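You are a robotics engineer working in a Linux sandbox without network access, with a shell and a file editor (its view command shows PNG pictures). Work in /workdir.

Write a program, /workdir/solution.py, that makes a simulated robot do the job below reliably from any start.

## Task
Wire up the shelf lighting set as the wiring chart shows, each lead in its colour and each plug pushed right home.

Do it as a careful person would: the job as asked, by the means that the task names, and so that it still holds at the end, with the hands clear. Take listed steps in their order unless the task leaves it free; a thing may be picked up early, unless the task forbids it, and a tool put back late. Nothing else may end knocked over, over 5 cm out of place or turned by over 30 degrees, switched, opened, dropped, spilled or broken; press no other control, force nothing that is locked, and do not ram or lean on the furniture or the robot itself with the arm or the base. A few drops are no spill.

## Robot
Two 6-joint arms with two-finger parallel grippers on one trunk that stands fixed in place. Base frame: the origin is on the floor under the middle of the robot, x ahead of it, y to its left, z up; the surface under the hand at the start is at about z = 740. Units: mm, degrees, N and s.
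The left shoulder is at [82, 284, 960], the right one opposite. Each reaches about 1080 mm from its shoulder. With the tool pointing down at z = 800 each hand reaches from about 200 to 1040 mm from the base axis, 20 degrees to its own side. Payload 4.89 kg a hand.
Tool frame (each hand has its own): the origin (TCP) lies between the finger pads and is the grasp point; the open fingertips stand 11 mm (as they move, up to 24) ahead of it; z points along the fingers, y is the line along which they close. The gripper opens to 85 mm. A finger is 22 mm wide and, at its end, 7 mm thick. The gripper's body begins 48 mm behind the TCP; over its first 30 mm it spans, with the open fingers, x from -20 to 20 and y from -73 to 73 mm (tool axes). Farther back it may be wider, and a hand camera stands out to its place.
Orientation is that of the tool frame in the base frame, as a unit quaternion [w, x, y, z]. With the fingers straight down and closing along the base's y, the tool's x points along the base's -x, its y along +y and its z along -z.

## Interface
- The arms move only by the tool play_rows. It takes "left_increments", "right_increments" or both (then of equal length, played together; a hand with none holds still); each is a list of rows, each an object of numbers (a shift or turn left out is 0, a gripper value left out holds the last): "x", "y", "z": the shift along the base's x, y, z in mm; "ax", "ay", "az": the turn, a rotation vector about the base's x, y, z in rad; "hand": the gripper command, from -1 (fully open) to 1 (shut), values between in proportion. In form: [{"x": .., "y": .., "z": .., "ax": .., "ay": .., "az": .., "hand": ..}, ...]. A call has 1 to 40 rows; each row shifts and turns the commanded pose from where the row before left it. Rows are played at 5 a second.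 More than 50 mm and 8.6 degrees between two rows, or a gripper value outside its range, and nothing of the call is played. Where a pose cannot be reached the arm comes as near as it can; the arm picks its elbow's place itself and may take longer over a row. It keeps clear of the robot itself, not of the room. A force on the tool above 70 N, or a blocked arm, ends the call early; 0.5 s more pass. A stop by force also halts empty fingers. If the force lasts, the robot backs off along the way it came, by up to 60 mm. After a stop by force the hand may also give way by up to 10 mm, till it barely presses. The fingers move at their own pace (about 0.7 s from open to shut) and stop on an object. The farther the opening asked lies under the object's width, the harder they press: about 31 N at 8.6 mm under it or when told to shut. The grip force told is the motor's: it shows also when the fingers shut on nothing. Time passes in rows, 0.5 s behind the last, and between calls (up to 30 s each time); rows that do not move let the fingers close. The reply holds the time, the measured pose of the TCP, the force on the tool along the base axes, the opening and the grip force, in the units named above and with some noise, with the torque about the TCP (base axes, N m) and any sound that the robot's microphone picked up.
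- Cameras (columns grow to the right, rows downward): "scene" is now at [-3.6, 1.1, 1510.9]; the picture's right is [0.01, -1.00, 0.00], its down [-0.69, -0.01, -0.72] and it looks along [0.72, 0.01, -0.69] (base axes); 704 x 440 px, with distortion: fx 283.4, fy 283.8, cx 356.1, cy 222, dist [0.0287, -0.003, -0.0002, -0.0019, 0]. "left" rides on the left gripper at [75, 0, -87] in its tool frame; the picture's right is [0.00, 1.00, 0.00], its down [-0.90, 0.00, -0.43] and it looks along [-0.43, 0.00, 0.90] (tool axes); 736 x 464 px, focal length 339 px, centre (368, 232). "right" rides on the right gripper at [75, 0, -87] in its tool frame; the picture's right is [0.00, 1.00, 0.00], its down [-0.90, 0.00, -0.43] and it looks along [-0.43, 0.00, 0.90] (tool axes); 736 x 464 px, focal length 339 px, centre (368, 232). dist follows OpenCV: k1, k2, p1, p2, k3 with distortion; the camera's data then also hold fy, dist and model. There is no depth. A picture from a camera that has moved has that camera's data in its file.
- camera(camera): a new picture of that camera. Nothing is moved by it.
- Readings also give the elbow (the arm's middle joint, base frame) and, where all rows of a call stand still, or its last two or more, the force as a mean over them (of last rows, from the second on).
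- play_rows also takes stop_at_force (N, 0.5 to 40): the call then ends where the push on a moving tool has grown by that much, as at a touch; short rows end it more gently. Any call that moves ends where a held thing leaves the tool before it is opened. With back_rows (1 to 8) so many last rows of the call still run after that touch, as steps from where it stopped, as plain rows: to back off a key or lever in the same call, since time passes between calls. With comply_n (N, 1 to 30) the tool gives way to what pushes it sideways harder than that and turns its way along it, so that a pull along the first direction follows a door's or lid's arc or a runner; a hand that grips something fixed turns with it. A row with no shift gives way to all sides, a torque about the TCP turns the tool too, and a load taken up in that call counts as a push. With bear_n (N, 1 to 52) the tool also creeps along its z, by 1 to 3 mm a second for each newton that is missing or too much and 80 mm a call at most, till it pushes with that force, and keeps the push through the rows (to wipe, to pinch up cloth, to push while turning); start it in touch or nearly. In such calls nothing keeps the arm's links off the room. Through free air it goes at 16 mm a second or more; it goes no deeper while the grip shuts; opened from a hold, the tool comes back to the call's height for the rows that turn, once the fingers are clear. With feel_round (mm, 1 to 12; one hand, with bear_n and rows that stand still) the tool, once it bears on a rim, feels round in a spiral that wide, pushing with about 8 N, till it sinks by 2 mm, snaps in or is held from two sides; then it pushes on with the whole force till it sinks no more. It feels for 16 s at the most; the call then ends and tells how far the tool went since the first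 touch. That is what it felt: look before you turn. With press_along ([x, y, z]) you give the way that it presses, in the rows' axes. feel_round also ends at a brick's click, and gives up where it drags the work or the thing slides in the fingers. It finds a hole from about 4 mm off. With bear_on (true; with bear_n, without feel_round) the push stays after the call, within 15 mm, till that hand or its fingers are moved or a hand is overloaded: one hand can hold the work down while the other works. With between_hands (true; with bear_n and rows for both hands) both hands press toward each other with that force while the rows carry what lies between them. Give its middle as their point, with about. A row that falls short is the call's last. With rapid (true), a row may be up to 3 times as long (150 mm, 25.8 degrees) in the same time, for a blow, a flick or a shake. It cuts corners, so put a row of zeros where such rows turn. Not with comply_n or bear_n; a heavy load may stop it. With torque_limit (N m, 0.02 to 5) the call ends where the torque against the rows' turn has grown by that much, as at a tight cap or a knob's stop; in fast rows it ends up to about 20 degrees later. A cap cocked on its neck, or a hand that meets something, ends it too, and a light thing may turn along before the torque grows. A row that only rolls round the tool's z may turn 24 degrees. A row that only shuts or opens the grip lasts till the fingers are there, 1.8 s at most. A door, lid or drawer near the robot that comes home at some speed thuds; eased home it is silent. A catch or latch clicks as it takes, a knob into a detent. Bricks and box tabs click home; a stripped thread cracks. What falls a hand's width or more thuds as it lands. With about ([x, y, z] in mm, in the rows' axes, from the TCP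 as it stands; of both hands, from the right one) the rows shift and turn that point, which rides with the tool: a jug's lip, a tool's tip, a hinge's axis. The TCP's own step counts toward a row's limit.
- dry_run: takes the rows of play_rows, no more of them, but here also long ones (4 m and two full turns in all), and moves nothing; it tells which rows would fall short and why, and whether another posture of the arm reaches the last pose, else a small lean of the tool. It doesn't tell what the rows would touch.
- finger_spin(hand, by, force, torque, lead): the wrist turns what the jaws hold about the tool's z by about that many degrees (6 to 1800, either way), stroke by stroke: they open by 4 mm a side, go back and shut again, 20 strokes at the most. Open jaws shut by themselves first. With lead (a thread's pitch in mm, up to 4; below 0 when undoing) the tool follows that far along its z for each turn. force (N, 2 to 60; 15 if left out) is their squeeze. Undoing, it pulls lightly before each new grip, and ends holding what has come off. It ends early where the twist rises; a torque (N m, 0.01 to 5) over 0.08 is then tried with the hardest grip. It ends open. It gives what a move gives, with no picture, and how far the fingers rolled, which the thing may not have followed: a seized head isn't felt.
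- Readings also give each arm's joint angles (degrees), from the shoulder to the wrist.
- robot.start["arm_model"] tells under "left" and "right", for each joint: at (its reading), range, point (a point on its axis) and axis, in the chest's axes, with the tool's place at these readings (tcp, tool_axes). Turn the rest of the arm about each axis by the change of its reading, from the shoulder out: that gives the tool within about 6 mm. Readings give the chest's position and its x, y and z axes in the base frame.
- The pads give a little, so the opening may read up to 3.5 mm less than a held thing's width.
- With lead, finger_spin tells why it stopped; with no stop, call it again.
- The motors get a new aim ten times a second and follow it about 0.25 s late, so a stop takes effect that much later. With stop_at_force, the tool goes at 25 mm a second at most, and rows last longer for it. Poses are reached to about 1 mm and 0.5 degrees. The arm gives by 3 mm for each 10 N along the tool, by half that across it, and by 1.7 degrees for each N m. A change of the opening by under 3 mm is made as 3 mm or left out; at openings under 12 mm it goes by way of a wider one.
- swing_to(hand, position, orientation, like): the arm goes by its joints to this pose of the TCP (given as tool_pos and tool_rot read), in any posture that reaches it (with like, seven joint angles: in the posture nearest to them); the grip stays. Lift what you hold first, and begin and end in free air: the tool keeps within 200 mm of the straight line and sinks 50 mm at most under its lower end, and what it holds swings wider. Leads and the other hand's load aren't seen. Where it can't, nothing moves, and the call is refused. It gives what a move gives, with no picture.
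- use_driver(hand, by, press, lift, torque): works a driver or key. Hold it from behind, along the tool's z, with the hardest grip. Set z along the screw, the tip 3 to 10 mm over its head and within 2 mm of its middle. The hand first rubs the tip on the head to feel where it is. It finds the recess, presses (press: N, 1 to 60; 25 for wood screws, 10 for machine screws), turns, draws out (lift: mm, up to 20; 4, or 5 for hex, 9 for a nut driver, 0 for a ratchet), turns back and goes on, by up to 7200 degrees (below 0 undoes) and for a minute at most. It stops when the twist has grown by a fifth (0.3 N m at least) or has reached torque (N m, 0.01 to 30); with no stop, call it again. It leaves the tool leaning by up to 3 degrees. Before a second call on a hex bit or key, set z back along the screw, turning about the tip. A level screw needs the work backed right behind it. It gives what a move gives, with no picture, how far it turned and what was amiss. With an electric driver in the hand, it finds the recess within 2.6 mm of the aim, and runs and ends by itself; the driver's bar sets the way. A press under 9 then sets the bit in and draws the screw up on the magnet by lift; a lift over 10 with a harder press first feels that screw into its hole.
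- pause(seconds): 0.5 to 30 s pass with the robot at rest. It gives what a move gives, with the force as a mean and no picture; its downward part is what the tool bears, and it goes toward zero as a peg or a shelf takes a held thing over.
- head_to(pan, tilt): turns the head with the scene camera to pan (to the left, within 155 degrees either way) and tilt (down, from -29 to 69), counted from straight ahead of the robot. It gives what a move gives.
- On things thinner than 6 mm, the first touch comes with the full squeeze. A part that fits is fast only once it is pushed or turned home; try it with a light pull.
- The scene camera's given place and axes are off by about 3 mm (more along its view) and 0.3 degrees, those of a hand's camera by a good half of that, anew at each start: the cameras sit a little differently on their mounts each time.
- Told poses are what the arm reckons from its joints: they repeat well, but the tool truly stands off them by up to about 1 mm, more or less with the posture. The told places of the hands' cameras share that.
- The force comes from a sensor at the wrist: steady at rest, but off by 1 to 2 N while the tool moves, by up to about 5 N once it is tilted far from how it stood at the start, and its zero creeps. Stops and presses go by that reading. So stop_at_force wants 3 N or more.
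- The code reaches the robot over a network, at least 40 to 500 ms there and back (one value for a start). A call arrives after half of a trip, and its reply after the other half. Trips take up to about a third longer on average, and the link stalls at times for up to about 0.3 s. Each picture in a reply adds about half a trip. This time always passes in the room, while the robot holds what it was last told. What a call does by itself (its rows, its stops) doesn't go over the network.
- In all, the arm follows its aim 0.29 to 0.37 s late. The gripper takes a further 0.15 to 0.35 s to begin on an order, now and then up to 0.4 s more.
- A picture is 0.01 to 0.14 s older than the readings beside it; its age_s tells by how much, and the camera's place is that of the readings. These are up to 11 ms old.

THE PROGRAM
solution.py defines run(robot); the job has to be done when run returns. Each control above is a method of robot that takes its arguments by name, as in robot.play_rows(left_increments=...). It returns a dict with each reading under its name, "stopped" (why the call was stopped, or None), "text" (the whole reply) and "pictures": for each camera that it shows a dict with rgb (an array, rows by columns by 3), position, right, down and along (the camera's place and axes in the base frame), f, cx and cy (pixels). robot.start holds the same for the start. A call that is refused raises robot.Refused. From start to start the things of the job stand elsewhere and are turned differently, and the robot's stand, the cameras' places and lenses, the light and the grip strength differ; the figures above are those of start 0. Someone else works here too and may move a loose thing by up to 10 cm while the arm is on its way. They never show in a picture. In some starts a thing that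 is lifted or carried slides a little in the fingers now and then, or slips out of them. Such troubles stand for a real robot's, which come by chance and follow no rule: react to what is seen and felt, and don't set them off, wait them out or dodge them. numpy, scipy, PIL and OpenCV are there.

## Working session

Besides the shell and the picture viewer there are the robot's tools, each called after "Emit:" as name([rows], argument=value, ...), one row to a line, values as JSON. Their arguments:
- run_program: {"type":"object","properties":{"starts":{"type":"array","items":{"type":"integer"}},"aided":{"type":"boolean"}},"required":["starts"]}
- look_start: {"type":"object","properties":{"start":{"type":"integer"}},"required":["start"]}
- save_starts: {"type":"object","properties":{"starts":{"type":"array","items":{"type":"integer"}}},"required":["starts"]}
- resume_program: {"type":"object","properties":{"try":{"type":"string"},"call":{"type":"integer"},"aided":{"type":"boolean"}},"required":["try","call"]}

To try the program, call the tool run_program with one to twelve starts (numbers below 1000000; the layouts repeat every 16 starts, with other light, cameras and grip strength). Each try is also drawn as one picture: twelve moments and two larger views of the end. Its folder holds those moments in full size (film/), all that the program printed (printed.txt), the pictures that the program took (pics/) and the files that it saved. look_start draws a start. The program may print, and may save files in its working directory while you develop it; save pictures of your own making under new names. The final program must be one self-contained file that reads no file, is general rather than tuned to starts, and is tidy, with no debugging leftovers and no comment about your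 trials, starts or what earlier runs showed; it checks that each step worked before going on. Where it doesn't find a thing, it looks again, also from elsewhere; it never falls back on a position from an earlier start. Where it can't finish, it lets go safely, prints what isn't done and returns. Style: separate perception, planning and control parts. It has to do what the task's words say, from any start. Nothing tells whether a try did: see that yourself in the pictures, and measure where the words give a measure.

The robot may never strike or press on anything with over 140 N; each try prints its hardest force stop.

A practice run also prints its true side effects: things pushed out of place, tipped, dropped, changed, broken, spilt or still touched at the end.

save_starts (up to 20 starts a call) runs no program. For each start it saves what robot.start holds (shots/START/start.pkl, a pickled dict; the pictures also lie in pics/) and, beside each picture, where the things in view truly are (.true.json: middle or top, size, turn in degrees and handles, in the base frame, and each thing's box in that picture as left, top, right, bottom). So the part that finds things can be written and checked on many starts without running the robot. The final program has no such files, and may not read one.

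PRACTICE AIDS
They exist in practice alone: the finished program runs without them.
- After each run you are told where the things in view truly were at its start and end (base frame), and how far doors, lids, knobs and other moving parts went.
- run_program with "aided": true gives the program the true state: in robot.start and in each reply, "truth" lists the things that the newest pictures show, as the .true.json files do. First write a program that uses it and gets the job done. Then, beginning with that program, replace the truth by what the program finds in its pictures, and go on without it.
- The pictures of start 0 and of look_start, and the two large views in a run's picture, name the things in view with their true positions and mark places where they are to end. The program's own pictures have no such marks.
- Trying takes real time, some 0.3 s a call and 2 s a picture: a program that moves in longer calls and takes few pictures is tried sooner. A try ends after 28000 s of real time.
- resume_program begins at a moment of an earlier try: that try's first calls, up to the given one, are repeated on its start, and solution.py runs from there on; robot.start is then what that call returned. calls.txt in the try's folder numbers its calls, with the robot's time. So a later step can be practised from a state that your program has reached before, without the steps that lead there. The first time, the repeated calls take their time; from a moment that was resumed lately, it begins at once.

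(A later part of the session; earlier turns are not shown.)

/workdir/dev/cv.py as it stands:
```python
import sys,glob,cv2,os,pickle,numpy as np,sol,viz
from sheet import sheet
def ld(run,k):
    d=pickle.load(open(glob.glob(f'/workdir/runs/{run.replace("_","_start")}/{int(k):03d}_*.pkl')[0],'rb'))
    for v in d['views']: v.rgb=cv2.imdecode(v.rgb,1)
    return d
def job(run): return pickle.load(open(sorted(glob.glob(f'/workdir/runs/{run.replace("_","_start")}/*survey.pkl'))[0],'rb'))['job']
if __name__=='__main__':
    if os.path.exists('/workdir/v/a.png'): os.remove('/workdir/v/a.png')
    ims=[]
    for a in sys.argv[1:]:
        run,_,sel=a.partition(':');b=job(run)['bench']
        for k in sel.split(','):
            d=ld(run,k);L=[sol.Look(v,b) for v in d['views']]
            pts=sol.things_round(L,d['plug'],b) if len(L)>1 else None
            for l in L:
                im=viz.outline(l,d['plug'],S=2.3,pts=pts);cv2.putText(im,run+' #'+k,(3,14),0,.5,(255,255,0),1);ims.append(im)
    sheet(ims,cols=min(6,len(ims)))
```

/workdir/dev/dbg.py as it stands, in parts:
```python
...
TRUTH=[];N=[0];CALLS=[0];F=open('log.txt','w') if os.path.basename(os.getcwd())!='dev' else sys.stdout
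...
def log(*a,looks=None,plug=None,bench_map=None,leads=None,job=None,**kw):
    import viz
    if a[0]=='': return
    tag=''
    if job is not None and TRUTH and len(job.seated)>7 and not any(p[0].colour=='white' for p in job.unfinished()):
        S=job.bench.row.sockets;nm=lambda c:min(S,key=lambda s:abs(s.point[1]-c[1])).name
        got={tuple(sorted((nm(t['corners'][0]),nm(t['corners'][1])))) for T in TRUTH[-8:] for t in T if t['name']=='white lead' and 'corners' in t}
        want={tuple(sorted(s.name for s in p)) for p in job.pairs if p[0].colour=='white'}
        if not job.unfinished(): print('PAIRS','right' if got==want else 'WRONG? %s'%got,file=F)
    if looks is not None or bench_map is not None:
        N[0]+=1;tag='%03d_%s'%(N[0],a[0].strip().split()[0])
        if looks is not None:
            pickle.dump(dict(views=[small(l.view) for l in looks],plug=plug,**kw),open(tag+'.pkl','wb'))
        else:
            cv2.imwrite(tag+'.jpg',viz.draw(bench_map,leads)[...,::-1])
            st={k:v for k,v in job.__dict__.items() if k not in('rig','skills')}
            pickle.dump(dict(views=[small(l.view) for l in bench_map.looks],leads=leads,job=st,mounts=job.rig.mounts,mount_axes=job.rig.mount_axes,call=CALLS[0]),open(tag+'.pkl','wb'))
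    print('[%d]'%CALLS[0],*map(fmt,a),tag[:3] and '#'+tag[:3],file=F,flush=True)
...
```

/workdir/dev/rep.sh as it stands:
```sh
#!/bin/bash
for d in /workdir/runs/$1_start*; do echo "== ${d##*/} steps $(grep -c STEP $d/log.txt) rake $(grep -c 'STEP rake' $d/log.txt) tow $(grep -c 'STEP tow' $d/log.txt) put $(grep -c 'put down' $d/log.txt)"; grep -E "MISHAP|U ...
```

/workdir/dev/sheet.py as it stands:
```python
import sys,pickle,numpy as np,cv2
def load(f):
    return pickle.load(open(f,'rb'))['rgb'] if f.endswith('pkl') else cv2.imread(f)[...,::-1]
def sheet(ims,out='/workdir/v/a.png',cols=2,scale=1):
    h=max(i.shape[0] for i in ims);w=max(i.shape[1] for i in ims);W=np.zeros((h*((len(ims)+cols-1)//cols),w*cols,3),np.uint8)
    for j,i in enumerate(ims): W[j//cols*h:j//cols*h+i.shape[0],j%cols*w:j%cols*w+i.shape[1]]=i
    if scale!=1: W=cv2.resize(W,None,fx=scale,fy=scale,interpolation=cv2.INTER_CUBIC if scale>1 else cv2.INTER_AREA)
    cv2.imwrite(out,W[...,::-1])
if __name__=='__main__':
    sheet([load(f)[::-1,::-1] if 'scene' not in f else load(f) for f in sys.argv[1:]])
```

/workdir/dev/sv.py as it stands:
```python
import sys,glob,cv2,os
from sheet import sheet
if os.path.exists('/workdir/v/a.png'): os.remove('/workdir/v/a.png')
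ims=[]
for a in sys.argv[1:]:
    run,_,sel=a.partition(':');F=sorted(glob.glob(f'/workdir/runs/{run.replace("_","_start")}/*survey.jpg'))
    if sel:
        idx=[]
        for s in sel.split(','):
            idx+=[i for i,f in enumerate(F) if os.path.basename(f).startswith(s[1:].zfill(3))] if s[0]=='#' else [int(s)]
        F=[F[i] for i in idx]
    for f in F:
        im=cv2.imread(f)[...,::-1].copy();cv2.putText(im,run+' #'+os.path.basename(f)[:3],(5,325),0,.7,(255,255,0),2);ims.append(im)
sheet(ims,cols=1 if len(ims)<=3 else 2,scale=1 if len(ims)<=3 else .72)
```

```bash
cd /workdir/dev; ./rep.sh $(ls ../runs | tail -1 | cut -c1-3)
```

```text
== 014_start1 steps 32 rake 2 tow 6 put 1
[182] MISHAP the plug has slid in the fingers 
[201] MISHAP the plug isn't where it was seen 
[225] MISHAP the cord was caught or slipped 
[250] MISHAP the fingers didn't shut on the plug alone 
[272] MISHAP the plug has been moved 
[294] MISHAP the plug has been moved 
[316] MISHAP the cord was caught or slipped 
[341] MISHAP the fingers didn't shut on the plug alone 
[369] MISHAP the fingers didn't shut on the plug alone 
[419] MISHAP the fingers didn't shut on the plug alone 
[442] MISHAP the fingers didn't shut on the cord alone 
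[463] MISHAP the plug has been moved 
[754] MISHAP the fingers met something beside the plug 
PAIRS WRONG? {('LIGHT B', 'channel 3'), ('LIGHT C', 'channel 1'), ('LIGHT A', 'channel 3')}
[982] crept [ 0.8  1.2  2.2  2.6  0.9  1.9  0.3 -0.1  0.3  0.4  0.7  0.4  0.6  0.7] 
== 014_start2 steps 18 rake 1 tow 3 put 0
[478] MISHAP the cord was caught or slipped 
[500] MISHAP the cord was caught or slipped 
[519] MISHAP there is no room for the fingers 
[615] MISHAP the cord doesn't lie free where it was seen 
Giving up: no loose plug can be found and reached.
== 014_start3 steps 25 rake 2 tow 5 put 0
[116] MISHAP the cord was caught or slipped 
[453] MISHAP there is no room for the fingers 
[477] MISHAP the cord was caught or slipped 
[496] MISHAP there is no room for the fingers 
[622] STOPPED stopped in row 1 (left hand): the force on the tool passed its limit at 70 N (the readings are from after the stop); the commanded pose is now the measured one 
[625] MISHAP the plug slipped out of the fingers 
[668] MISHAP there is no room for the fingers 
PAIRS WRONG? {('LIGHT D', 'channel 2'), ('LIGHT A', 'channel 3'), ('LIGHT C', 'channel 1')}
[824] crept [ 3.8  4.2  1.7  4.2  3.6  3.3  1.6  2.7  1.1  2.7  1.5 -0.2  2.7  1.4] 
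== 014_start4 steps 20 rake 2 tow 1 put 2
[197] MISHAP the plug doesn't go into its socket 
[391] MISHAP there is no room for the fingers 
PAIRS WRONG? {('LIGHT B', 'channel 4'), ('LIGHT B', 'channel 1'), ('LIGHT D', 'channel 3')}
[787] crept [ 0.2  1.9  0.6  0.5  0.2  0.8  0.2  1.  -0.7  1.1  0.7  1.2 -0.   0.7] 
== 014_start5 steps 45 rake 3 tow 14 put 0
[319] MISHAP there is no room for the fingers 
[341] MISHAP the cord was caught or slipped 
[363] MISHAP the cord was caught or slipped 
[382] MISHAP there is no room for the fingers 
[405] MISHAP the cord was caught or slipped 
[424] MISHAP there is no room for the fingers 
[448] MISHAP the cord was caught or slipped 
[472] MISHAP the cord was caught or slipped 
[491] MISHAP there is no room for the fingers 
[513] MISHAP the cord was caught or slipped 
[525] UNSEATED? ['LIGHT A'] 
[548] UNSEATED? ['LIGHT A'] 
[714] MISHAP the fingers met something beside the plug 
[736] HEARD pop, pop 
[738] MISHAP the cord was caught or slipped 
[771] UNSEATED? ['channel 3', 'LIGHT A'] 
[811] MISHAP the fingers didn't shut on the plug alone 
[870] MISHAP the plug has been moved 
[920] MISHAP the fingers didn't shut on the plug alone 
[967] MISHAP the plug has been moved 
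[1030] MISHAP the plug isn't where it was seen 
[1080] MISHAP the fingers didn't shut on the plug alone 
[1200] MISHAP there is no room for the fingers 
PAIRS WRONG? {('LIGHT C', 'SENSE'), ('LIGHT D', 'channel 4'), ('LIGHT A', 'channel 2')}
[1291] crept [ 0.7  4.2  1.   1.9  2.8 -0.5  1.   1.2 -1.3  0.5  0.5  3.7  1.1  0.5] 
== 014_start6 steps 16 rake 2 tow 0 put 0
PAIRS WRONG? {('LIGHT B', 'channel 2'), ('LIGHT A', 'channel 1')}
[590] crept [ 2.7  2.7  3.8  2.3  2.   2.2  3.1  2.6  0.6  3.   0.7 -0.7  1.5  2.3] 
== 014_start8 steps 18 rake 1 tow 1 put 1
[401] MISHAP there is no room for the fingers 
[611] MISHAP the plug has slid in the fingers 
PAIRS WRONG? {('LIGHT D', 'channel 2'), ('DIM', 'LIGHT A'), ('LIGHT B', 'channel 2')}
[664] crept [2.1 2.2 2.5 2.3 1.8 3.2 1.3 2.8 1.8 3.1 2.1 2.6 1.  1.3] 
== 014_start9 steps 17 rake 3 tow 0 put 0
PAIRS WRONG? {('LIGHT B', 'channel 2'), ('LIGHT D', 'channel 2'), ('LIGHT A', 'channel 2')}
[634] crept [ 1.4  2.8  1.7  2.   1.5  1.8  0.9  0.6 -0.4  0.8  0.3 -1.7 -0.2  0.6] 
```

```bash
cd /workdir/dev; python - <<'F'
s=open('dbg.py').read()
a=s.index("        got={");b=s.index("        want=")
s=s[:a]+"""        got={tuple(sorted((nm(T[i+1]['centre']),nm(T[i+2]['centre'])))) for T in TRUTH[-8:] for i in range(len(T)-2) if [t['name'] for t in T[i:i+3]]==['white lead','white plug','white plug']}
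"""+s[b:]
s=s.replace("'right' if got==want else 'WRONG? %s'%got","'right %d'%len(got) if got<=want else 'WRONG %s'%got")
open('dbg.py','w').write(s)
F
cat > lg.sh <<'F'
#!/bin/bash
# lg.sh run_start from to
awk -F'[][]' -v a=$2 -v b=$3 '$2>=a && $2<=b' /workdir/runs/${1/_/_start}/log.txt | sed 's/stopped in row \([0-9]*\).*as much as was asked.*/STOP r\1/; s/ None None//; s/  */ /g' | cut -c1-170
F
chmod +x lg.sh; ./lg.sh 014_2 420 700 | grep -v push; ./lg.sh 014_3 595 630
```

```text
[430] survey [('r', 2, 76), ('y', 2, 50)] #042
[430] STEP plug yellow[793.4 170.8 746.5] h68 p0 r0 SENSOR 
[437] inspect yellow[794.5 171.1 747.2] h70 p0 r1 quality 0.85 #043
[437] grasp left 13 open 22.2 cost 5.2 z 768.6 
[439] pregrasp [-0.9 -0.4 0. ] quality 1.00 #044
[441] gripped 13.2 28.4 [0.2 0.4 0.2] 
[442] carried [778.9 127.1 771.5] [0.1 0.6 0.9] 13.2 28.8 
[442] draw out yellow[764.4 532. 740. ] h90 p0 r0 
[443] carried [764.7 515.6 820. ] [-0.6 -0.5 1.2] 13.2 28.3 
[444] carried [795.2 235.2 819.7] [-0.5 0. 0.9] 12.8 28.3 
[445] carried [838.8 236. 785.5] [-0.5 -0.5 0.6] 12.8 28.7 
[446] held [1. 0. 0.] pitch -3 sharp 0.72 #045
[446] socket [ 0. 0. -0.2] 
[468] survey [('r', 2, 76), ('y', 1, 3)] #046
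[468] STEP tow yellow[814.2 21. 746.5] h-69 p0 r0 
[472] cord [774.8 107.7 742. ] -61.50695935920385 0 [659.3 178.5 764.5] offset 1.0 #047
[475] cord grip touch -0.4 2.7 [-0.6 -0.3 1.2] 
[476] towed [760.6 115.7 786.4] 2.7 None STOP r3
[478] MISHAP the cord was caught or slipped 
[490] survey [('r', 2, 76), ('y', 2, 55)] #048
[490] STEP tow yellow[823.4 31.8 746.5] h-52 p0 r0 
[494] cord [781.7 82.2 742. ] -49.500304710232854 0 [701.1 110.8 764.5] offset -0.5 #049
[497] cord grip touch -0.3 2.7 [-0.5 -0.6 1.1] 
[498] towed [770.7 84.5 787.5] 2.7 None STOP r3
[500] MISHAP the cord was caught or slipped 
[512] survey [('r', 2, 76), ('y', 2, 55)] #050
[512] STEP plug red[718.4 217.8 746.5] h78 p0 r0 DRIVER 
[519] inspect red[719.1 217.3 746.6] h77 p1 r4 quality 0.85 #051
[519] grasp left 13 None 
[519] MISHAP there is no room for the fingers 
[531] survey [('r', 2, 76), ('y', 2, 55)] #052
[531] STEP plug red[ 662.4 -293.2 746.5] h-85 p0 r0 POWER 
[538] inspect red[ 662.4 -294.8 746. ] h-85 p-1 r0 quality 0.73 #053
[538] grasp right 13 open 22.1 cost 0.0 z 767.8 
[542] pregrasp [-0.5 -0.2 0. ] quality 0.93 #054
[544] gripped 13.2 28.9 [ 0.1 -0.1 0.2] 
[544] draw out red[ 718.4 -335.2 740. ] h-90 p0 r0 
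[545] carried [ 718.6 -327.2 820.3] [0.4 0.1 0.7] 12.8 28.5 
[546] carried [801.5 56.8 818.7] [1.2 0. 0.7] 12.8 29.0 
[547] carried [850.8 56.1 786.4] [1.9 0.5 0.7] 12.8 29.2 
[550] held [ 1. -0. 0.] pitch 0 sharp 0.69 #055
[550] socket [-0. -0.8 -0.5] 
[570] survey [('r', 2, 75), ('y', 2, 55)] #056
[570] STEP plug red[698.4 217.8 746.5] h58 p0 r0 DRIVER 
[577] inspect red[698.6 218.8 745.8] h57 p-0 r-0 quality 0.80 #057
[577] grasp left 13 open 16.6 cost 17.1 z 770.6 
[581] pregrasp [-0.4 -0.5 0. ] quality 0.88 #058
[583] gripped 13.2 28.3 [-0.6 0.2 0.1] 
[584] carried [673.5 180.6 773.6] [ 0.1 -0.1 1.3] 13.2 28.5 
[585] carried [795.5 325.8 823.2] [-0.9 -0.5 0.4] 12.8 28.6 
[586] carried [843. 326. 788.3] [-0.3 -0.1 0.8] 12.8 28.9 
[587] held [1. 0. 0.] pitch 0 sharp 0.76 #059
[587] socket [-0. -0.3 -0.2] 
[609] survey [('y', 2, 55)] #060
[609] STEP tow yellow[825.4 32.8 746.5] h-40 p0 r0 
[615] cord [718.7 186.5 742. ] -83.25916097670427 0 [794.3 362.4 764.5] offset None #061
[615] MISHAP the cord doesn't lie free where it was seen 
[627] survey [('y', 2, 55)] #062
[639] survey [('y', 2, 55)] #063
[651] survey [('y', 2, 55)] #064
[663] survey [('y', 2, 55)] #065
[675] survey [('y', 2, 55)] #066
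[595] push 23.3: depth 13.6 force 20.5 [-20.5 2.5 2.4] snap 
[596] push 24.4: depth 13.5 force 22.6 [-22.6 2.6 2.7] snap 
[611] survey [('r', 2, 75), ('y', 2, 54)] #057
[611] STEP plug yellow[755.9 97.2 746.5] h-82 p0 r0 SENSE 
[618] inspect yellow[755.5 92.7 746.4] h-82 p1 r5 quality 0.66 #058
[618] grasp left 13 open 17.2 cost 13.2 z 770.8 
[620] pregrasp [-0.3 -0.3 -0. ] quality 0.80 #059
[622] STOPPED stopped in row 1 (left hand): the force on the tool passed its limit at 70 N (the readings are from after the stop); the commanded pose is now the measured 
[622] gripped 13.7 29.7 [1.2 0.3 2.4] 
[623] carried [750.3 131.2 774.2] [ 0.3 -0.6 1.3] 14.4 0.1 
[625] MISHAP the plug slipped out of the fingers 
```

```bash
cd /workdir/dev; python cv.py 014_2:51,57 014_3:58,59; cp ../v/a.png ../v/b.png; python sv.py 014_2:#42,#46,#48,#50,#60,#66
```

```text
(no output)
```

View /workdir/v/a.png

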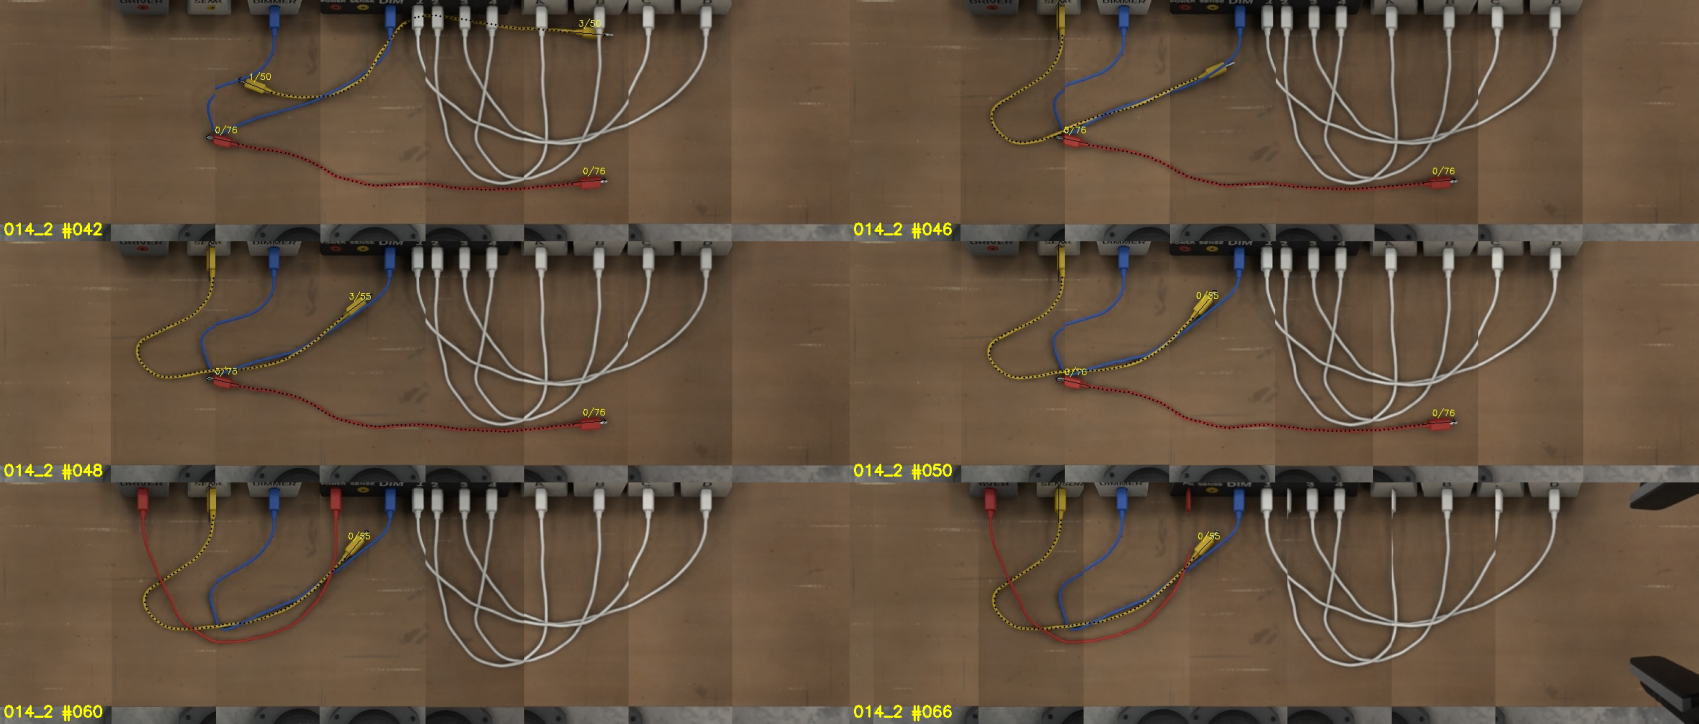

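View /workdir/v/b.png

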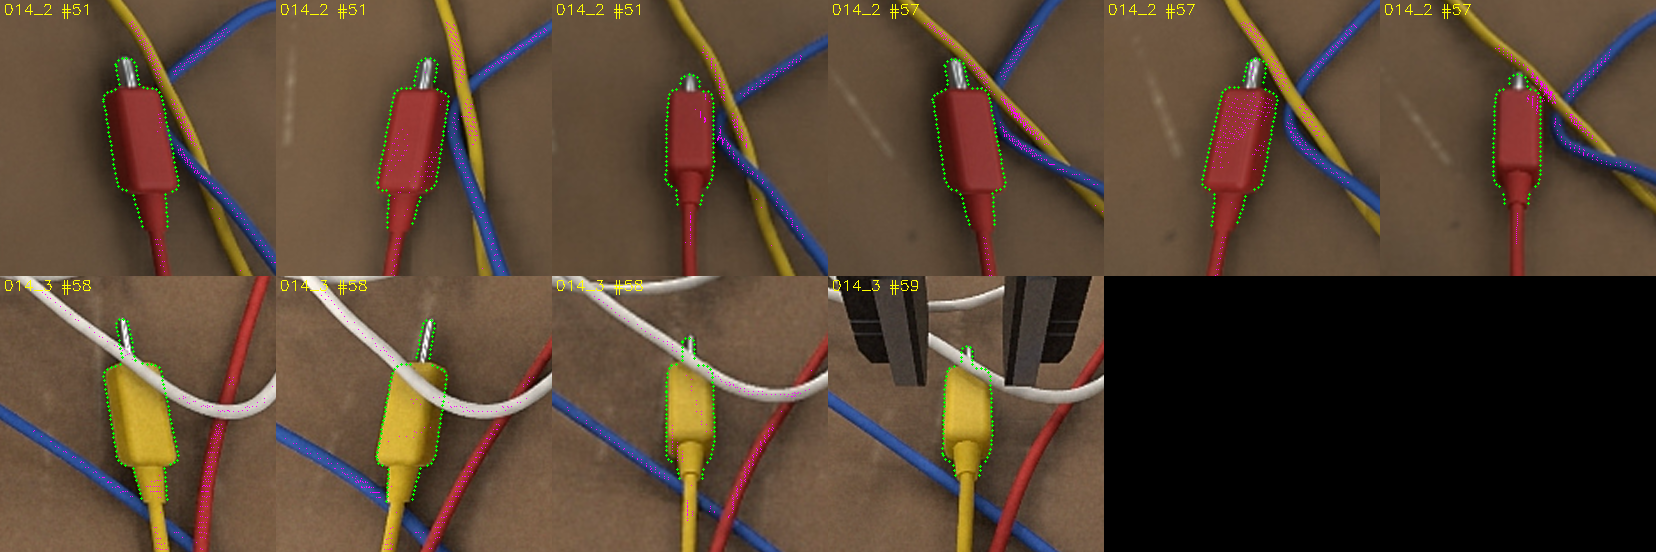

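```bash
cd /workdir/dev; wc -l src/*.py; cat src/00_head.py src/10_geometry.py
```

```text
    44 src/00_head.py
   170 src/10_geometry.py
   274 src/20_setup_vision.py
   578 src/30_lead_vision.py
   346 src/40_planning.py
   153 src/50_rig.py
   225 src/60_skills.py
   194 src/70_job.py
  1984 total
"""Wires up the shelf lighting set as its wiring chart shows.

Parts: geometry, perception (pictures -> sockets, chart, plugs, leads), planning (what to do
next, with which hand and grip), control (guarded motions and skills) and the job itself.
Lengths are in mm and angles in degrees, in the base frame, unless a name says otherwise.
"""
import itertools
import math
from dataclasses import dataclass, replace

import cv2
import numpy as np
from scipy import ndimage
from scipy.optimize import least_squares, linear_sum_assignment
from scipy.spatial.transform import Rotation

cv2.setNumThreads(1)

HANDS = ("left", "right")
COLOURS = ("red", "yellow", "blue", "white")
LETTERS = "ABCD"
UP = np.array([0.0, 0.0, 1.0])

# The robot
BENCH_Z = 740.0
CAMERA_MOUNT = np.array([75.0, 0.0, -87.0])
FULL_OPENING = 85.0
PAD_HALF_WIDTH = 11.0
PAD_THICKNESS = 7.0
TIP_OPEN = 11.0                 # fingertips ahead of the TCP, jaws wide open
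TIP_SHUT = 24.0                 # the same with the jaws nearly shut

# The lighting set
COLOURED_WIRING = {"red": ("POWER", "DRIVER"), "yellow": ("SENSE", "SENSOR"), "blue": ("DIM", "DIMMER")}
BODY_LENGTH = 27.0
BODY_WIDTH = 13.0
BOOT_LENGTH = 10.0
PIN_LENGTH = {"red": 9.0, "yellow": 14.0, "blue": 14.0, "white": 9.0}
PIN_RADIUS = {"red": 2.75, "yellow": 1.75, "blue": 1.75, "white": 2.75}
CORD_LENGTH = 477.0
CORD_RADIUS = 2.0
RING_RADIUS = 7.5
SOCKET_HEIGHT = 23.8
BOX_HEIGHT = 62.0


# ======================================================================================
# Geometry
# ======================================================================================

def direction(heading):
    """Level unit vector at this angle from the base's x."""
    angle = math.radians(heading)
    return np.array([math.cos(angle), math.sin(angle), 0.0])


def heading_of(vector):
    return math.degrees(math.atan2(vector[1], vector[0]))


def wrap(angle):
    return (angle + 180.0) % 360.0 - 180.0


def frame(heading, pitch=0.0, roll=0.0):
    """Axes (forward, left, up) of something turned to a heading, nose raised by pitch."""
    return Rotation.from_euler("ZYX", [heading, -pitch, roll], degrees=True).as_matrix()


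def tool_axes(heading, tilt):
    """Tool pointing down and leaning forward by tilt, camera behind, jaws closing sideways."""
    return frame(heading, tilt) @ np.diag([-1.0, 1.0, -1.0])


def grid(xs, ys):
    return np.stack(np.meshgrid(xs, ys, indexing="ij"), -1)


def sample(image, uv, outside=0):
    """Bilinear samples of an image at (column, row) positions of any shape."""
    flat = np.asarray(uv, np.float32).reshape(-1, 2)
    count = len(flat)
    padded = np.zeros((-(-count // 1024) * 1024, 2), np.float32)
    padded[:count] = flat
    values = cv2.remap(image, padded.reshape(-1, 1024, 2), None, cv2.INTER_LINEAR,
                       borderValue=(outside,) * 4)
    return values.reshape(len(padded), -1)[:count].reshape(np.shape(uv)[:-1] + image.shape[2:])


@dataclass
class Pose:
    """A TCP position with the tool's heading and forward tilt."""
    point: np.ndarray
    heading: float
    tilt: float

    @property
    def axes(self):
        return tool_axes(self.heading, self.tilt)

    def shifted(self, shift):
        return Pose(self.point + shift, self.heading, self.tilt)

    def at_height(self, z):
        return Pose(np.array([self.point[0], self.point[1], z]), self.heading, self.tilt)

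    def towards(self, other, share):
        return Pose(self.point + share * (other.point - self.point),
                    self.heading + share * (other.heading - self.heading), self.tilt + share * (other.tilt - self.tilt))

    @staticmethod
    def for_camera(place, heading, tilt):
        return Pose(np.asarray(place, float) - tool_axes(heading, tilt) @ CAMERA_MOUNT, heading, tilt)


class View:
    """A hand camera's picture with its pinhole model and the tool pose it was taken from."""

    def __init__(self, picture, tool_point, tool_rotation, opening, mount, mount_axes):
        self.rgb = np.ascontiguousarray(picture["rgb"])
        self.focal = float(picture["f"])
        self.centre = np.array([picture["cx"], picture["cy"]], float) - 0.5
        if picture.get("dist") is not None:
            lens = np.array([[self.focal, 0, self.centre[0]],
                             [0, picture.get("fy", self.focal), self.centre[1]], [0, 0, 1]])
            square = lens.copy()
            square[1, 1] = self.focal
            self.rgb = cv2.undistort(self.rgb, lens, np.array(picture["dist"], float), None, square)
        self.tool_point, self.tool_rotation, self.opening = tool_point, tool_rotation, opening
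        self.axes = tool_rotation @ mount_axes
        self.place = self.from_tool(mount)

    def depth(self, points):
        return (points - self.place) @ self.axes[:, 2]

    def project(self, points):
        local = (points - self.place) @ self.axes
        return self.centre + self.focal * local[..., :2] / np.maximum(local[..., 2:], 1.0)

    def rays(self, uv):
        flat = (np.asarray(uv, float) - self.centre) / self.focal
        return flat @ self.axes[:, :2].T + self.axes[:, 2]

    def on_plane(self, uv, point, normal):
        rays = self.rays(uv)
        return self.place + rays * (((point - self.place) @ normal) / (rays @ normal))[..., None]

    def from_tool(self, points):
        return self.tool_point + points @ self.tool_rotation.T

    def to_tool(self, points):
        return (points - self.tool_point) @ self.tool_rotation

    def gripper_mask(self):
        """True where the hand's own fingers and links fill the picture."""
        mask = np.zeros(self.rgb.shape[:2], np.uint8)
        half = self.opening / 2
        tip = TIP_OPEN + (TIP_SHUT - TIP_OPEN) * math.sqrt(max(0.0, 1 - (half / 42.5) ** 2))
        for side in (-1, 1):
            parts = ([(x, y, z) for x in (-12, 12) for y in (half - 1, half + 15)
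                      for z in (tip + 1.5, tip - 40)],
                     [(x, y, z) for x in (-20, 20) for y, z in
                      ((half - 1, tip - 38), (half + 32, tip - 30), (75, -55), (10, -55))])
            for corners in parts:
                uv = self.project(self.from_tool(np.array(corners, float) * [1, side, 1]))
                cv2.fillConvexPoly(mask, cv2.convexHull(uv.round().astype(np.int32)), 1)
        mask[-25:] = 1
        return mask > 0


class Kinematics:
    """One arm's chain, for telling beforehand whether poses are in reach."""
    JOINTS = [0, 1, 3, 4, 5, 6]
    LIMIT_MARGIN = 4.0
    LEAST_ELBOW_BEND = 22.0

    def __init__(self, start, hand):
        model = start["arm_model"][hand]
        chest = np.array(start["chest axes"], float).T
        origin = np.array(start["chest position"], float)
        self.rest = np.radians(np.array(model["at"], float)[self.JOINTS])
        limits = np.array(model["range"], float)[self.JOINTS] + [self.LIMIT_MARGIN, -self.LIMIT_MARGIN]
        limits[2, 0] = self.LEAST_ELBOW_BEND
        self.limits = np.radians(limits)
        self.points = np.array(model["point"], float)[self.JOINTS] @ chest.T + origin
        axes = np.array(model["axis"], float)[self.JOINTS] @ chest.T
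        self.axes = axes / np.linalg.norm(axes, axis=1, keepdims=True)
        self.tcp = chest @ np.array(model["tcp"], float) + origin
        self.tool = chest @ np.array(model["tool_axes"], float).T

    def forward(self, angles):
        rotation, shift, points, axes = np.eye(3), np.zeros(3), [], []
        for point, axis, turn in zip(self.points, self.axes, angles - self.rest):
            points.append(rotation @ point + shift)
            axes.append(rotation @ axis)
            step = cv2.Rodrigues(axis * turn)[0]
            shift = shift + rotation @ (point - step @ point)
            rotation = rotation @ step
        return rotation @ self.tcp + shift, rotation @ self.tool, np.array(points), np.array(axes)

    def reaches(self, pose):
        """Whether the arm gets there in its usual posture, well within its joints' ranges."""
        angles, goal = self.rest.copy(), pose.axes
        angles[5] += math.radians(pose.heading) * self.axes[5, 2]
        for _ in range(25):
            tcp, rotation, points, axes = self.forward(angles)
            error = np.r_[pose.point - tcp, 300 * cv2.Rodrigues(goal @ rotation.T)[0].ravel()]
            if np.linalg.norm(error) < 1.0:
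                return bool(np.all((angles >= self.limits[:, 0]) & (angles <= self.limits[:, 1])))
            jacobian = np.vstack([np.cross(axes, tcp - points).T, 300 * axes.T])
            step = np.linalg.solve(jacobian.T @ jacobian + 25 * np.eye(6), jacobian.T @ error)
            angles = angles + step * min(1.0, 0.4 / np.abs(step).max())
            angles[2] = max(angles[2], 0.15)
        return False
```

```bash
cd /workdir/dev; cat src/40_planning.py
```

```text
# ======================================================================================
# Planning: which sockets belong together, where to look from and how to grip
# ======================================================================================

def name_sockets(row):
    """Names the row's sockets as the chart does, and tells whether they make up the whole set."""
    def sockets(colour, on_controller):
        return [s for s in row.sockets if s.colour == colour and s.on_controller == on_controller]

    letters = read_letters([light.glyph for light in sockets("white", False)]) or []
    groups = [(sockets("white", False), [f"LIGHT {letter}" for letter in letters]),
              (sockets("white", True), [f"channel {k + 1}" for k in range(len(LETTERS))])]
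    for colour, (inner, outer) in COLOURED_WIRING.items():
        groups += [(sockets(colour, True), [inner]), (sockets(colour, False), [outer])]
    for group, names in groups:
        for socket, name in zip(group, names):
            socket.name = name
    return all(names and len(group) == len(names) for group, names in groups)


def wiring(row, chart):
    """The pairs of sockets to be joined, each with the controller's first."""
    named = {socket.name: socket for socket in row.sockets}
    names = [(f"channel {k + 1}", f"LIGHT {letter}") for k, letter in enumerate(chart)] + list(COLOURED_WIRING.values())
    return [(named[inner], named[outer]) for inner, outer in names]


def side_of(hand):
    return 1 if hand == "left" else -1


def other_hand(hand):
    return HANDS[hand == "left"]


def hands_for(point):
    """Both hands, the nearer first."""
    return HANDS if point[1] > 0 else HANDS[::-1]


def parking(hand):
    return Pose(np.array([540.0, 580.0 * side_of(hand), BENCH_Z + 280]), 0.0, 0.0)


def socket_search_poses(shift):
    """Pairs of poses from which the hands' cameras look ahead along the bench, stretch by stretch."""
    return [{hand: Pose(np.array([840.0, first - 160 * k, BENCH_Z + 144]) + shift, 0, 45)
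             for hand, first in zip(HANDS, (600, -40))} for k in range(4)]


def chart_poses(row):
    """Poses from which a hand's camera may see the chart behind the boxes, the likeliest first."""
    return [Pose.for_camera(row.middle + offset, 0, 56.6) for offset in
            ((-135, -20, 211), (-135, -100, 200), (-165, 60, 230), (-135, -220, 211), (-135, 180, 211), (-230, -40, 250))]


def survey_poses(row, shift):
    """Pairs of poses from which the hands' cameras look down on the whole bench, strip by strip."""
    def pose(hand, strip):
        place = row.middle + shift + [-115, side_of(hand) * (70 + 145 * strip), 0]
        return Pose.for_camera([*place[:2], BENCH_Z + 280], 90 * side_of(hand), -12)

    return [{"left": pose("left", 3 - k), "right": pose("right", k)} for k in range(4)]


def close_up_poses(arm, plug, bench):
    """Poses from which a hand's camera sees a plug from both sides and from behind, or None."""
    def first_in_reach(*choices):
        for offsets in choices:
            places = plug.centre + np.array(offsets) @ frame(plug.heading).T[:2]
            poses = [Pose.for_camera([*place[:2], bench.z + 190], plug.heading, 0) for place in places]
            if all(min(bench.row.gap(place), bench.row.gap(pose.point)) > -20 and arm.reaches(pose)
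                   for place, pose in zip(places, poses)):
                return poses
        return None

    sides = first_in_reach(*([(-15, left), (-15, right)] for left, right in ((80, -80), (20, -130), (130, -20))))
    behind = first_in_reach([(-140, 0)], [(-100, 0)], [(-60, 0)], [(-25, 0)])
    return sides + behind if sides and behind else None


def finger_thickness(height):
    """How far a finger and its links stand out from its pad's face, at a height over its tip."""
    return np.interp(height, (3, 8, 33, 44, 70), (7.5, 13.5, 17, 33, 45))


def clears_boxes(pose, opening, bench):
    """Whether the fingers, their links and the camera keep off the boxes."""
    corners = [(x * (PAD_HALF_WIDTH if height < 44 else 20), y * (opening / 2 + finger_thickness(height)), TIP_SHUT - height)
               for height in (0, 8, 20, 33, 44, 52, 60, 70) for x in (-1, 1) for y in (-1, 1)]
    corners += list(CAMERA_MOUNT + 20 * np.array(list(itertools.product((-1, 1), repeat=3))))
    points = pose.point + np.array(corners) @ pose.axes.T
    return bool(np.all((bench.row.gap(points) > 1.5) | (points[:, 2] > bench.z + BOX_HEIGHT)))


def clears_seated(pose, opening, seated):
    """Whether the fingers keep off the plugs that are already in."""
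    for plug in seated:
        local = (np.array([plug.along(distance) for distance in range(-24, 14, 6)]) - pose.point) @ pose.axes
        if np.any((np.abs(local[:, 0]) < PAD_HALF_WIDTH + 10) & (np.abs(local[:, 1]) < opening / 2 + 27)):
            return False
    return True


def in_the_way(pose, opening, points):
    """How many of these points the pads would pinch against the plug, and how much of them the
    fingertips would have to press down."""
    local = (points - pose.point) @ pose.axes
    height, aside = TIP_SHUT - local[:, 2], np.abs(local[:, 1])
    alongside = (np.abs(local[:, 0]) < PAD_HALF_WIDTH) & (aside > BODY_WIDTH / 2)
    pinched = alongside & (aside < opening / 2 + 0.7) & (height > -0.5)
    pressed = alongside & ~pinched & (aside < opening / 2 + finger_thickness(height) + 1)
    return int(pinched.sum()), float(np.clip(height[pressed] + 2.5, 0, 8).sum() / 8)


def tips_pose(place, heading, tilt, lowest):
    """The pose with the fingertips' front corners over a place and their lowest at a height."""
    sine, cosine = math.sin(math.radians(tilt)), math.cos(math.radians(tilt))
    point = place - (TIP_SHUT * sine + PAD_HALF_WIDTH * cosine) * direction(heading)
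    return Pose(np.array([point[0], point[1], lowest + TIP_SHUT * cosine + PAD_HALF_WIDTH * abs(sine)]), heading, tilt)


@dataclass
class Hold:
    """How a plug sits between the pads: its middle in the tool's axes, and by how much the tool
    leans forward when the plug is level."""
    colour: str
    centre: np.ndarray
    tilt: float

    @staticmethod
    def of(plug, pose):
        return Hold(plug.colour, (plug.centre - pose.point) @ pose.axes * [1, 0, 1], pose.tilt - plug.pitch)

    def plug_at(self, pose):
        return Plug(self.colour, pose.point + pose.axes @ self.centre, pose.heading, pose.tilt - self.tilt)

    def pose_for(self, centre, heading):
        return Pose(centre - tool_axes(heading, self.tilt) @ self.centre, heading, self.tilt)

    def at_socket(self, point, row, depth):
        """The pose with the pin's tip so deep in a socket; below 0 it is still outside."""
        return self.pose_for(point + (depth - BODY_LENGTH / 2 - PIN_LENGTH[self.colour]) * row.inward, row.heading)


@dataclass
class Grasp:
    """back_out is how far the plug must be drawn back from under a cord before it is lifted."""
    pose: Pose
    opening: float
    back_out: float
    cost: float


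def plug_grasp(plug, tilt, things, seated, bench):
    """The best grip across a plug's body that takes nothing else along, or None."""
    local = (things - plug.centre) @ frame(plug.heading)
    over_pin = (local[:, 0] > 10) & (local[:, 0] < BODY_LENGTH / 2 + PIN_LENGTH[plug.colour]) & (np.abs(local[:, 1]) < 5)
    back_out = 30.0 * (np.sum(over_pin & (local[:, 2] > 2)) > 3)
    width = BODY_WIDTH + 4 * abs(math.sin(math.radians(2 * plug.roll)))
    grasps = []
    for setback, play, deep in itertools.product((5.5, 3.0, 9.0, 13.0), (9.0, 3.5), (True, False)):
        lowest = max(plug.centre[2] - BODY_WIDTH / 2, bench.z) + (2.0 if deep else 4.8)
        pose = tips_pose(plug.along(BODY_LENGTH / 2 - setback), plug.heading, tilt + plug.pitch, lowest)
        pinched, pressed = in_the_way(pose, width + play, things)
        if (pinched <= 25 and pressed <= 110 and clears_boxes(pose, width + play, bench)
                and clears_seated(pose, width + play, seated)):
            cost = pinched + pressed * (1 if deep else 0.3) + 0.7 * abs(setback - 5.5) + 2 * (not deep) + 1.5 * (play < 6)
            grasps.append(Grasp(pose, width + play, back_out, cost))
    return min(grasps, key=lambda grasp: grasp.cost, default=None)


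def serving_hand(arms, plug, socket, bench):
    """The (hand, tilt) with which a plug can be picked up and, given a socket, pushed home; or None."""
    if abs(plug.heading) > 160:
        return None
    middle = plug.centre if socket is None else (plug.centre + socket.point) / 2
    for tilt, hand in itertools.product((13, 19, 25, 30), hands_for(middle)):
        pose = tips_pose(plug.along(8), plug.heading, tilt, bench.z + 3)
        poses = [pose, pose.shifted(60 * UP)]
        if socket is not None:
            poses.append(Hold.of(plug, pose).at_socket(socket.point, bench.row, PIN_LENGTH[plug.colour] + 6))
        if clears_boxes(pose, BODY_WIDTH + 4, bench) and all(map(arms[hand].reaches, poses)):
            return hand, tilt
    return None


def rake_plan(arms, plug, seated, bench):
    """The hand and the pose whose fingertips touch the top of a plug that lies too near the boxes, or None."""
    for tilt, hand in itertools.product((-6, -3, 0, 3), hands_for(plug.centre)):
        lean = (BOX_HEIGHT - BODY_WIDTH) * math.tan(math.radians(max(-tilt, 0)))
        room = bench.row.gap(plug.centre) - 1.5 - lean
        pose = tips_pose(plug.centre + min(room, 17) * bench.row.inward, bench.row.heading, tilt, bench.z + BODY_WIDTH)
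        if room > (BODY_WIDTH / 2 if tilt < 0 else 0) and clears_seated(pose, 8, seated) and arms[hand].reaches(pose):
            return hand, pose
    return None


def crowding(bench_map, others, centres, headings, length=24, width=14):
    """The share of the room round plugs lying so that other things take up."""
    pattern = grid(np.linspace(-length, length, 17), np.linspace(-width, width, 13)).reshape(-1, 2)
    turn = np.radians(np.asarray(headings, float))[..., None]
    offsets = np.stack([np.cos(turn) * pattern[:, 0] - np.sin(turn) * pattern[:, 1],
                        np.sin(turn) * pattern[:, 0] + np.cos(turn) * pattern[:, 1]], -1)
    return bench_map.at(others, np.asarray(centres)[..., None, :2] + offsets, 1).mean(-1)


def good_place(points, bench):
    """Whether a plug may be left there: clear of the boxes, of what is plugged in and of the edges."""
    return (bench.row.gap(points) > 75) & (bench.margin(points) > 40)


def resting_place(arms, hand, bench_map, task, near):
    """Where a hand may lay a plug down, close to a point, so that it can go to its socket from there."""
    bench = bench_map.bench
    cells = grid(np.arange(-120, 121, 12.0), np.arange(-120, 121, 12.0)).reshape(-1, 2) + near[:2]
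    cells = np.c_[cells, np.full(len(cells), bench.z + BODY_WIDTH / 2)]
    cells = cells[good_place(cells, bench)]
    if task.far_end.socket is not None:
        cells = cells[np.linalg.norm(cells - task.far_end.tail, axis=1) < CORD_LENGTH - 60]
    heading = float(np.clip(task.plug.heading, -80, 80))
    costs = 500 * crowding(bench_map, bench_map.others(task.lead), cells, heading) + 0.3 * np.linalg.norm(cells - near, axis=1)
    for cell in cells[np.argsort(costs)[:60]]:
        plug = Plug(task.plug.colour, cell, heading)
        if (all(arms[hand].reaches(tips_pose(cell, heading, tilt, bench.z)) for tilt in (13, 30))
                and serving_hand(arms, plug, task.socket, bench)):
            return plug
    return None


def drawing_out(arm, hold, bench_map, task, seated):
    """Where to take a lead's first plug before it goes in, so that the trailing one comes out from
    under the other leads and won't have to be led back round their cords; None if there is no need."""
    bench, trailing = bench_map.bench, task.far_end
    if trailing.socket is not None:
        return None
    side = 1 if task.plug.centre[1] > trailing.centre[1] else -1
    first = max([side * trailing.centre[1]] + [side * plug.centre[1] + 35 for plug in seated if side * trailing.centre[1] - 20
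                                               < side * plug.centre[1] < side * task.far_socket.point[1]])
    path, others = task.lead.path_from(trailing), bench_map.others(task.lead)
    x = float(np.clip(trailing.centre[0], bench.row.middle[0] - 200, bench.row.middle[0] - 130))
    options = []
    for y in side * (first + np.arange(0, 161, 10.0)):
        pulled = abs(y - trailing.centre[1])
        along = path[np.abs(path[:, 1] - y).argmin(), 0] if pulled > 20 else trailing.centre[0]
        landing = np.array([x + (along - x) * math.exp(-pulled / CORD_LENGTH), y, bench.z])
        place = np.array([x, y + side * (CORD_LENGTH + 35), bench.z])
        if bench.margin(place) > 0 and arm.reaches(hold.pose_for(place + 60 * UP, 90 * side)):
            cost = (400 * crowding(bench_map, others, landing, 90, width=14 + pulled / 20) + 0.12 * (side * y - first)
                    + 0.6 * max(55 - bench.row.gap(landing), 0) + 25 * (pulled > 0))
            options.append((cost, pulled, place))
    _, pulled, place = min(options, key=lambda option: option[0], default=(0, 0, None))
    if pulled == 0 or side * (place[1] - task.socket.point[1]) < 40:
        return None
    return Plug(task.plug.colour, place, 90.0 * side)


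@dataclass
class Tow:
    """Pulling a plug to a free place by its cord: the cord's point, the grip there and the last pose."""
    hand: str
    place: np.ndarray
    pose: Pose
    last: Pose


TOW_OPENING = 15.0


def tow_plan(arms, bench_map, task, seated, shunned):
    """The best way to pull a plug into the open, gripping the cord away from shunned places; or None."""
    bench, others = bench_map.bench, bench_map.others(task.lead)
    path = task.lead.path_from(task.plug)
    path = np.c_[ndimage.uniform_filter1d(path, 3, axis=0, mode="nearest"), np.full(len(path), bench.z + CORD_RADIUS)]
    options = []
    for k in range(3 if np.isfinite(task.plug.doubt) else 12, len(path) - 14):
        place, away = path[k], heading_of(path[k + 2] - path[k - 2])
        length = k * Trace.STEP + BODY_LENGTH / 2 + BOOT_LENGTH
        bend = abs(wrap(heading_of(path[k + 2] - path[k]) - heading_of(path[k] - path[k - 2])))
        beside = crowding(bench_map, others, place, away, 14, 15)
        if (beside > 0.06 or bend > 25 or bench.margin(place) < 8 or any(np.linalg.norm(place - p) < 25 for p in shunned)
                or bench_map.at(bench_map.cover[task.lead.colour], path[k - 2:k + 3]).mean() < 0.4):
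            continue
        turns, further = np.moveaxis(grid(np.arange(-90, 91, 15.0), np.arange(0, 161, 20.0)).reshape(-1, 2), -1, 0)
        ways = np.array([direction(away + turn) for turn in turns])
        landings, ends = place + further[:, None] * ways, place + (further + length)[:, None] * ways
        fine = good_place(landings, bench) & (bench.row.gap(ends) > 75) & (bench.margin(ends) > 5)
        if task.far_end.socket is not None:
            fine &= np.linalg.norm(ends - task.far_end.tail, axis=1) < CORD_LENGTH - k * Trace.STEP - 30
        costs = (500 * beside + 0.15 * length + 0.1 * further + 0.1 * np.abs(turns)
                 + 300 * crowding(bench_map, others, landings, away + turns)
                 + np.maximum(np.abs(wrap(away + turns + 180)) - 115, 0))
        options += [(costs[j], place, away, turns[j], landings[j], ends[j]) for j in np.flatnonzero(fine)]
    for _, place, away, turn, landing, end in sorted(options, key=lambda option: option[0])[:150]:
        heading = min((wrap(away), wrap(away + 180)), key=abs)
        if not serving_hand(arms, Plug(task.plug.colour, landing + 4.5 * UP, wrap(away + turn + 180)), None, bench):
            continue
        for tilt, hand in itertools.product((0, 10), hands_for(place)):
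            pose = tips_pose(place + PAD_HALF_WIDTH * direction(heading), heading, tilt, bench.z + 0.5)
            last = Pose(pose.point + end - place, float(np.clip(heading + turn, -150, 150)), tilt)
            if (clears_boxes(pose, TOW_OPENING, bench) and clears_seated(pose, TOW_OPENING, seated)
                    and arms[hand].reaches(pose) and arms[hand].reaches(last)):
                return Tow(hand, place, pose, last)
    return None


@dataclass
class Task:
    """A loose plug and its socket, with the lead's other end and that one's socket."""
    lead: Lead
    plug: Plug
    socket: Socket
    far_end: Plug
    far_socket: Socket
    rank: float = 0.0


def open_tasks(bench_map, leads, pairs, seated):
    """What may be done next, ranked: a begun lead is finished first; the rest go from right to left
    along the controller, so that no lead has to be led back round a finished one. While a begun
    lead's other end is in doubt, others of its colour wait, lest they be mixed up."""
    taken, row, tasks = [plug.socket for plug in seated], bench_map.bench.row, []
    in_doubt = {lead.colour for lead in leads if lead.ends[0].socket is not None and not lead.sure}
    for lead in leads:
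        ends = lead.both_ends()
        fixed = next((end for end in ends if end.socket is not None), None)
        if fixed is None:
            ends = sorted(ends, key=lambda end: end.centre[1])
            free = [pair for pair in pairs if pair[0].colour == lead.colour and not set(pair) & set(taken)]
            pair = min(free, key=lambda pair: pair[0].point[1])
            sockets = sorted(pair, key=lambda socket: socket.point[1])
            rank = pair[0].point[1] - row.middle[1] + 100 * (lead.colour != "white") + 1500 * (lead.colour in in_doubt)
        else:
            pair = next(pair for pair in pairs if fixed.socket in pair)
            sockets = [fixed.socket if end is fixed else pair[pair[0] is fixed.socket] for end in ends]
            rank = -800.0
        others = bench_map.others(lead)
        for own, far in ((0, 1), (1, 0)):
            plug = ends[own]
            if plug.socket is None:
                cost = (40 * sockets[own].on_controller + 0.1 * row.gap(plug.centre) + 3 * min(plug.doubt, 20)
                        + 250 * crowding(bench_map, others, plug.centre, plug.heading, 20, 11) + 4 * max(12 - lead.sureness, 0))
                tasks.append(Task(lead, plug, sockets[own], ends[far], sockets[far], rank + float(cost)))
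    return tasks
```

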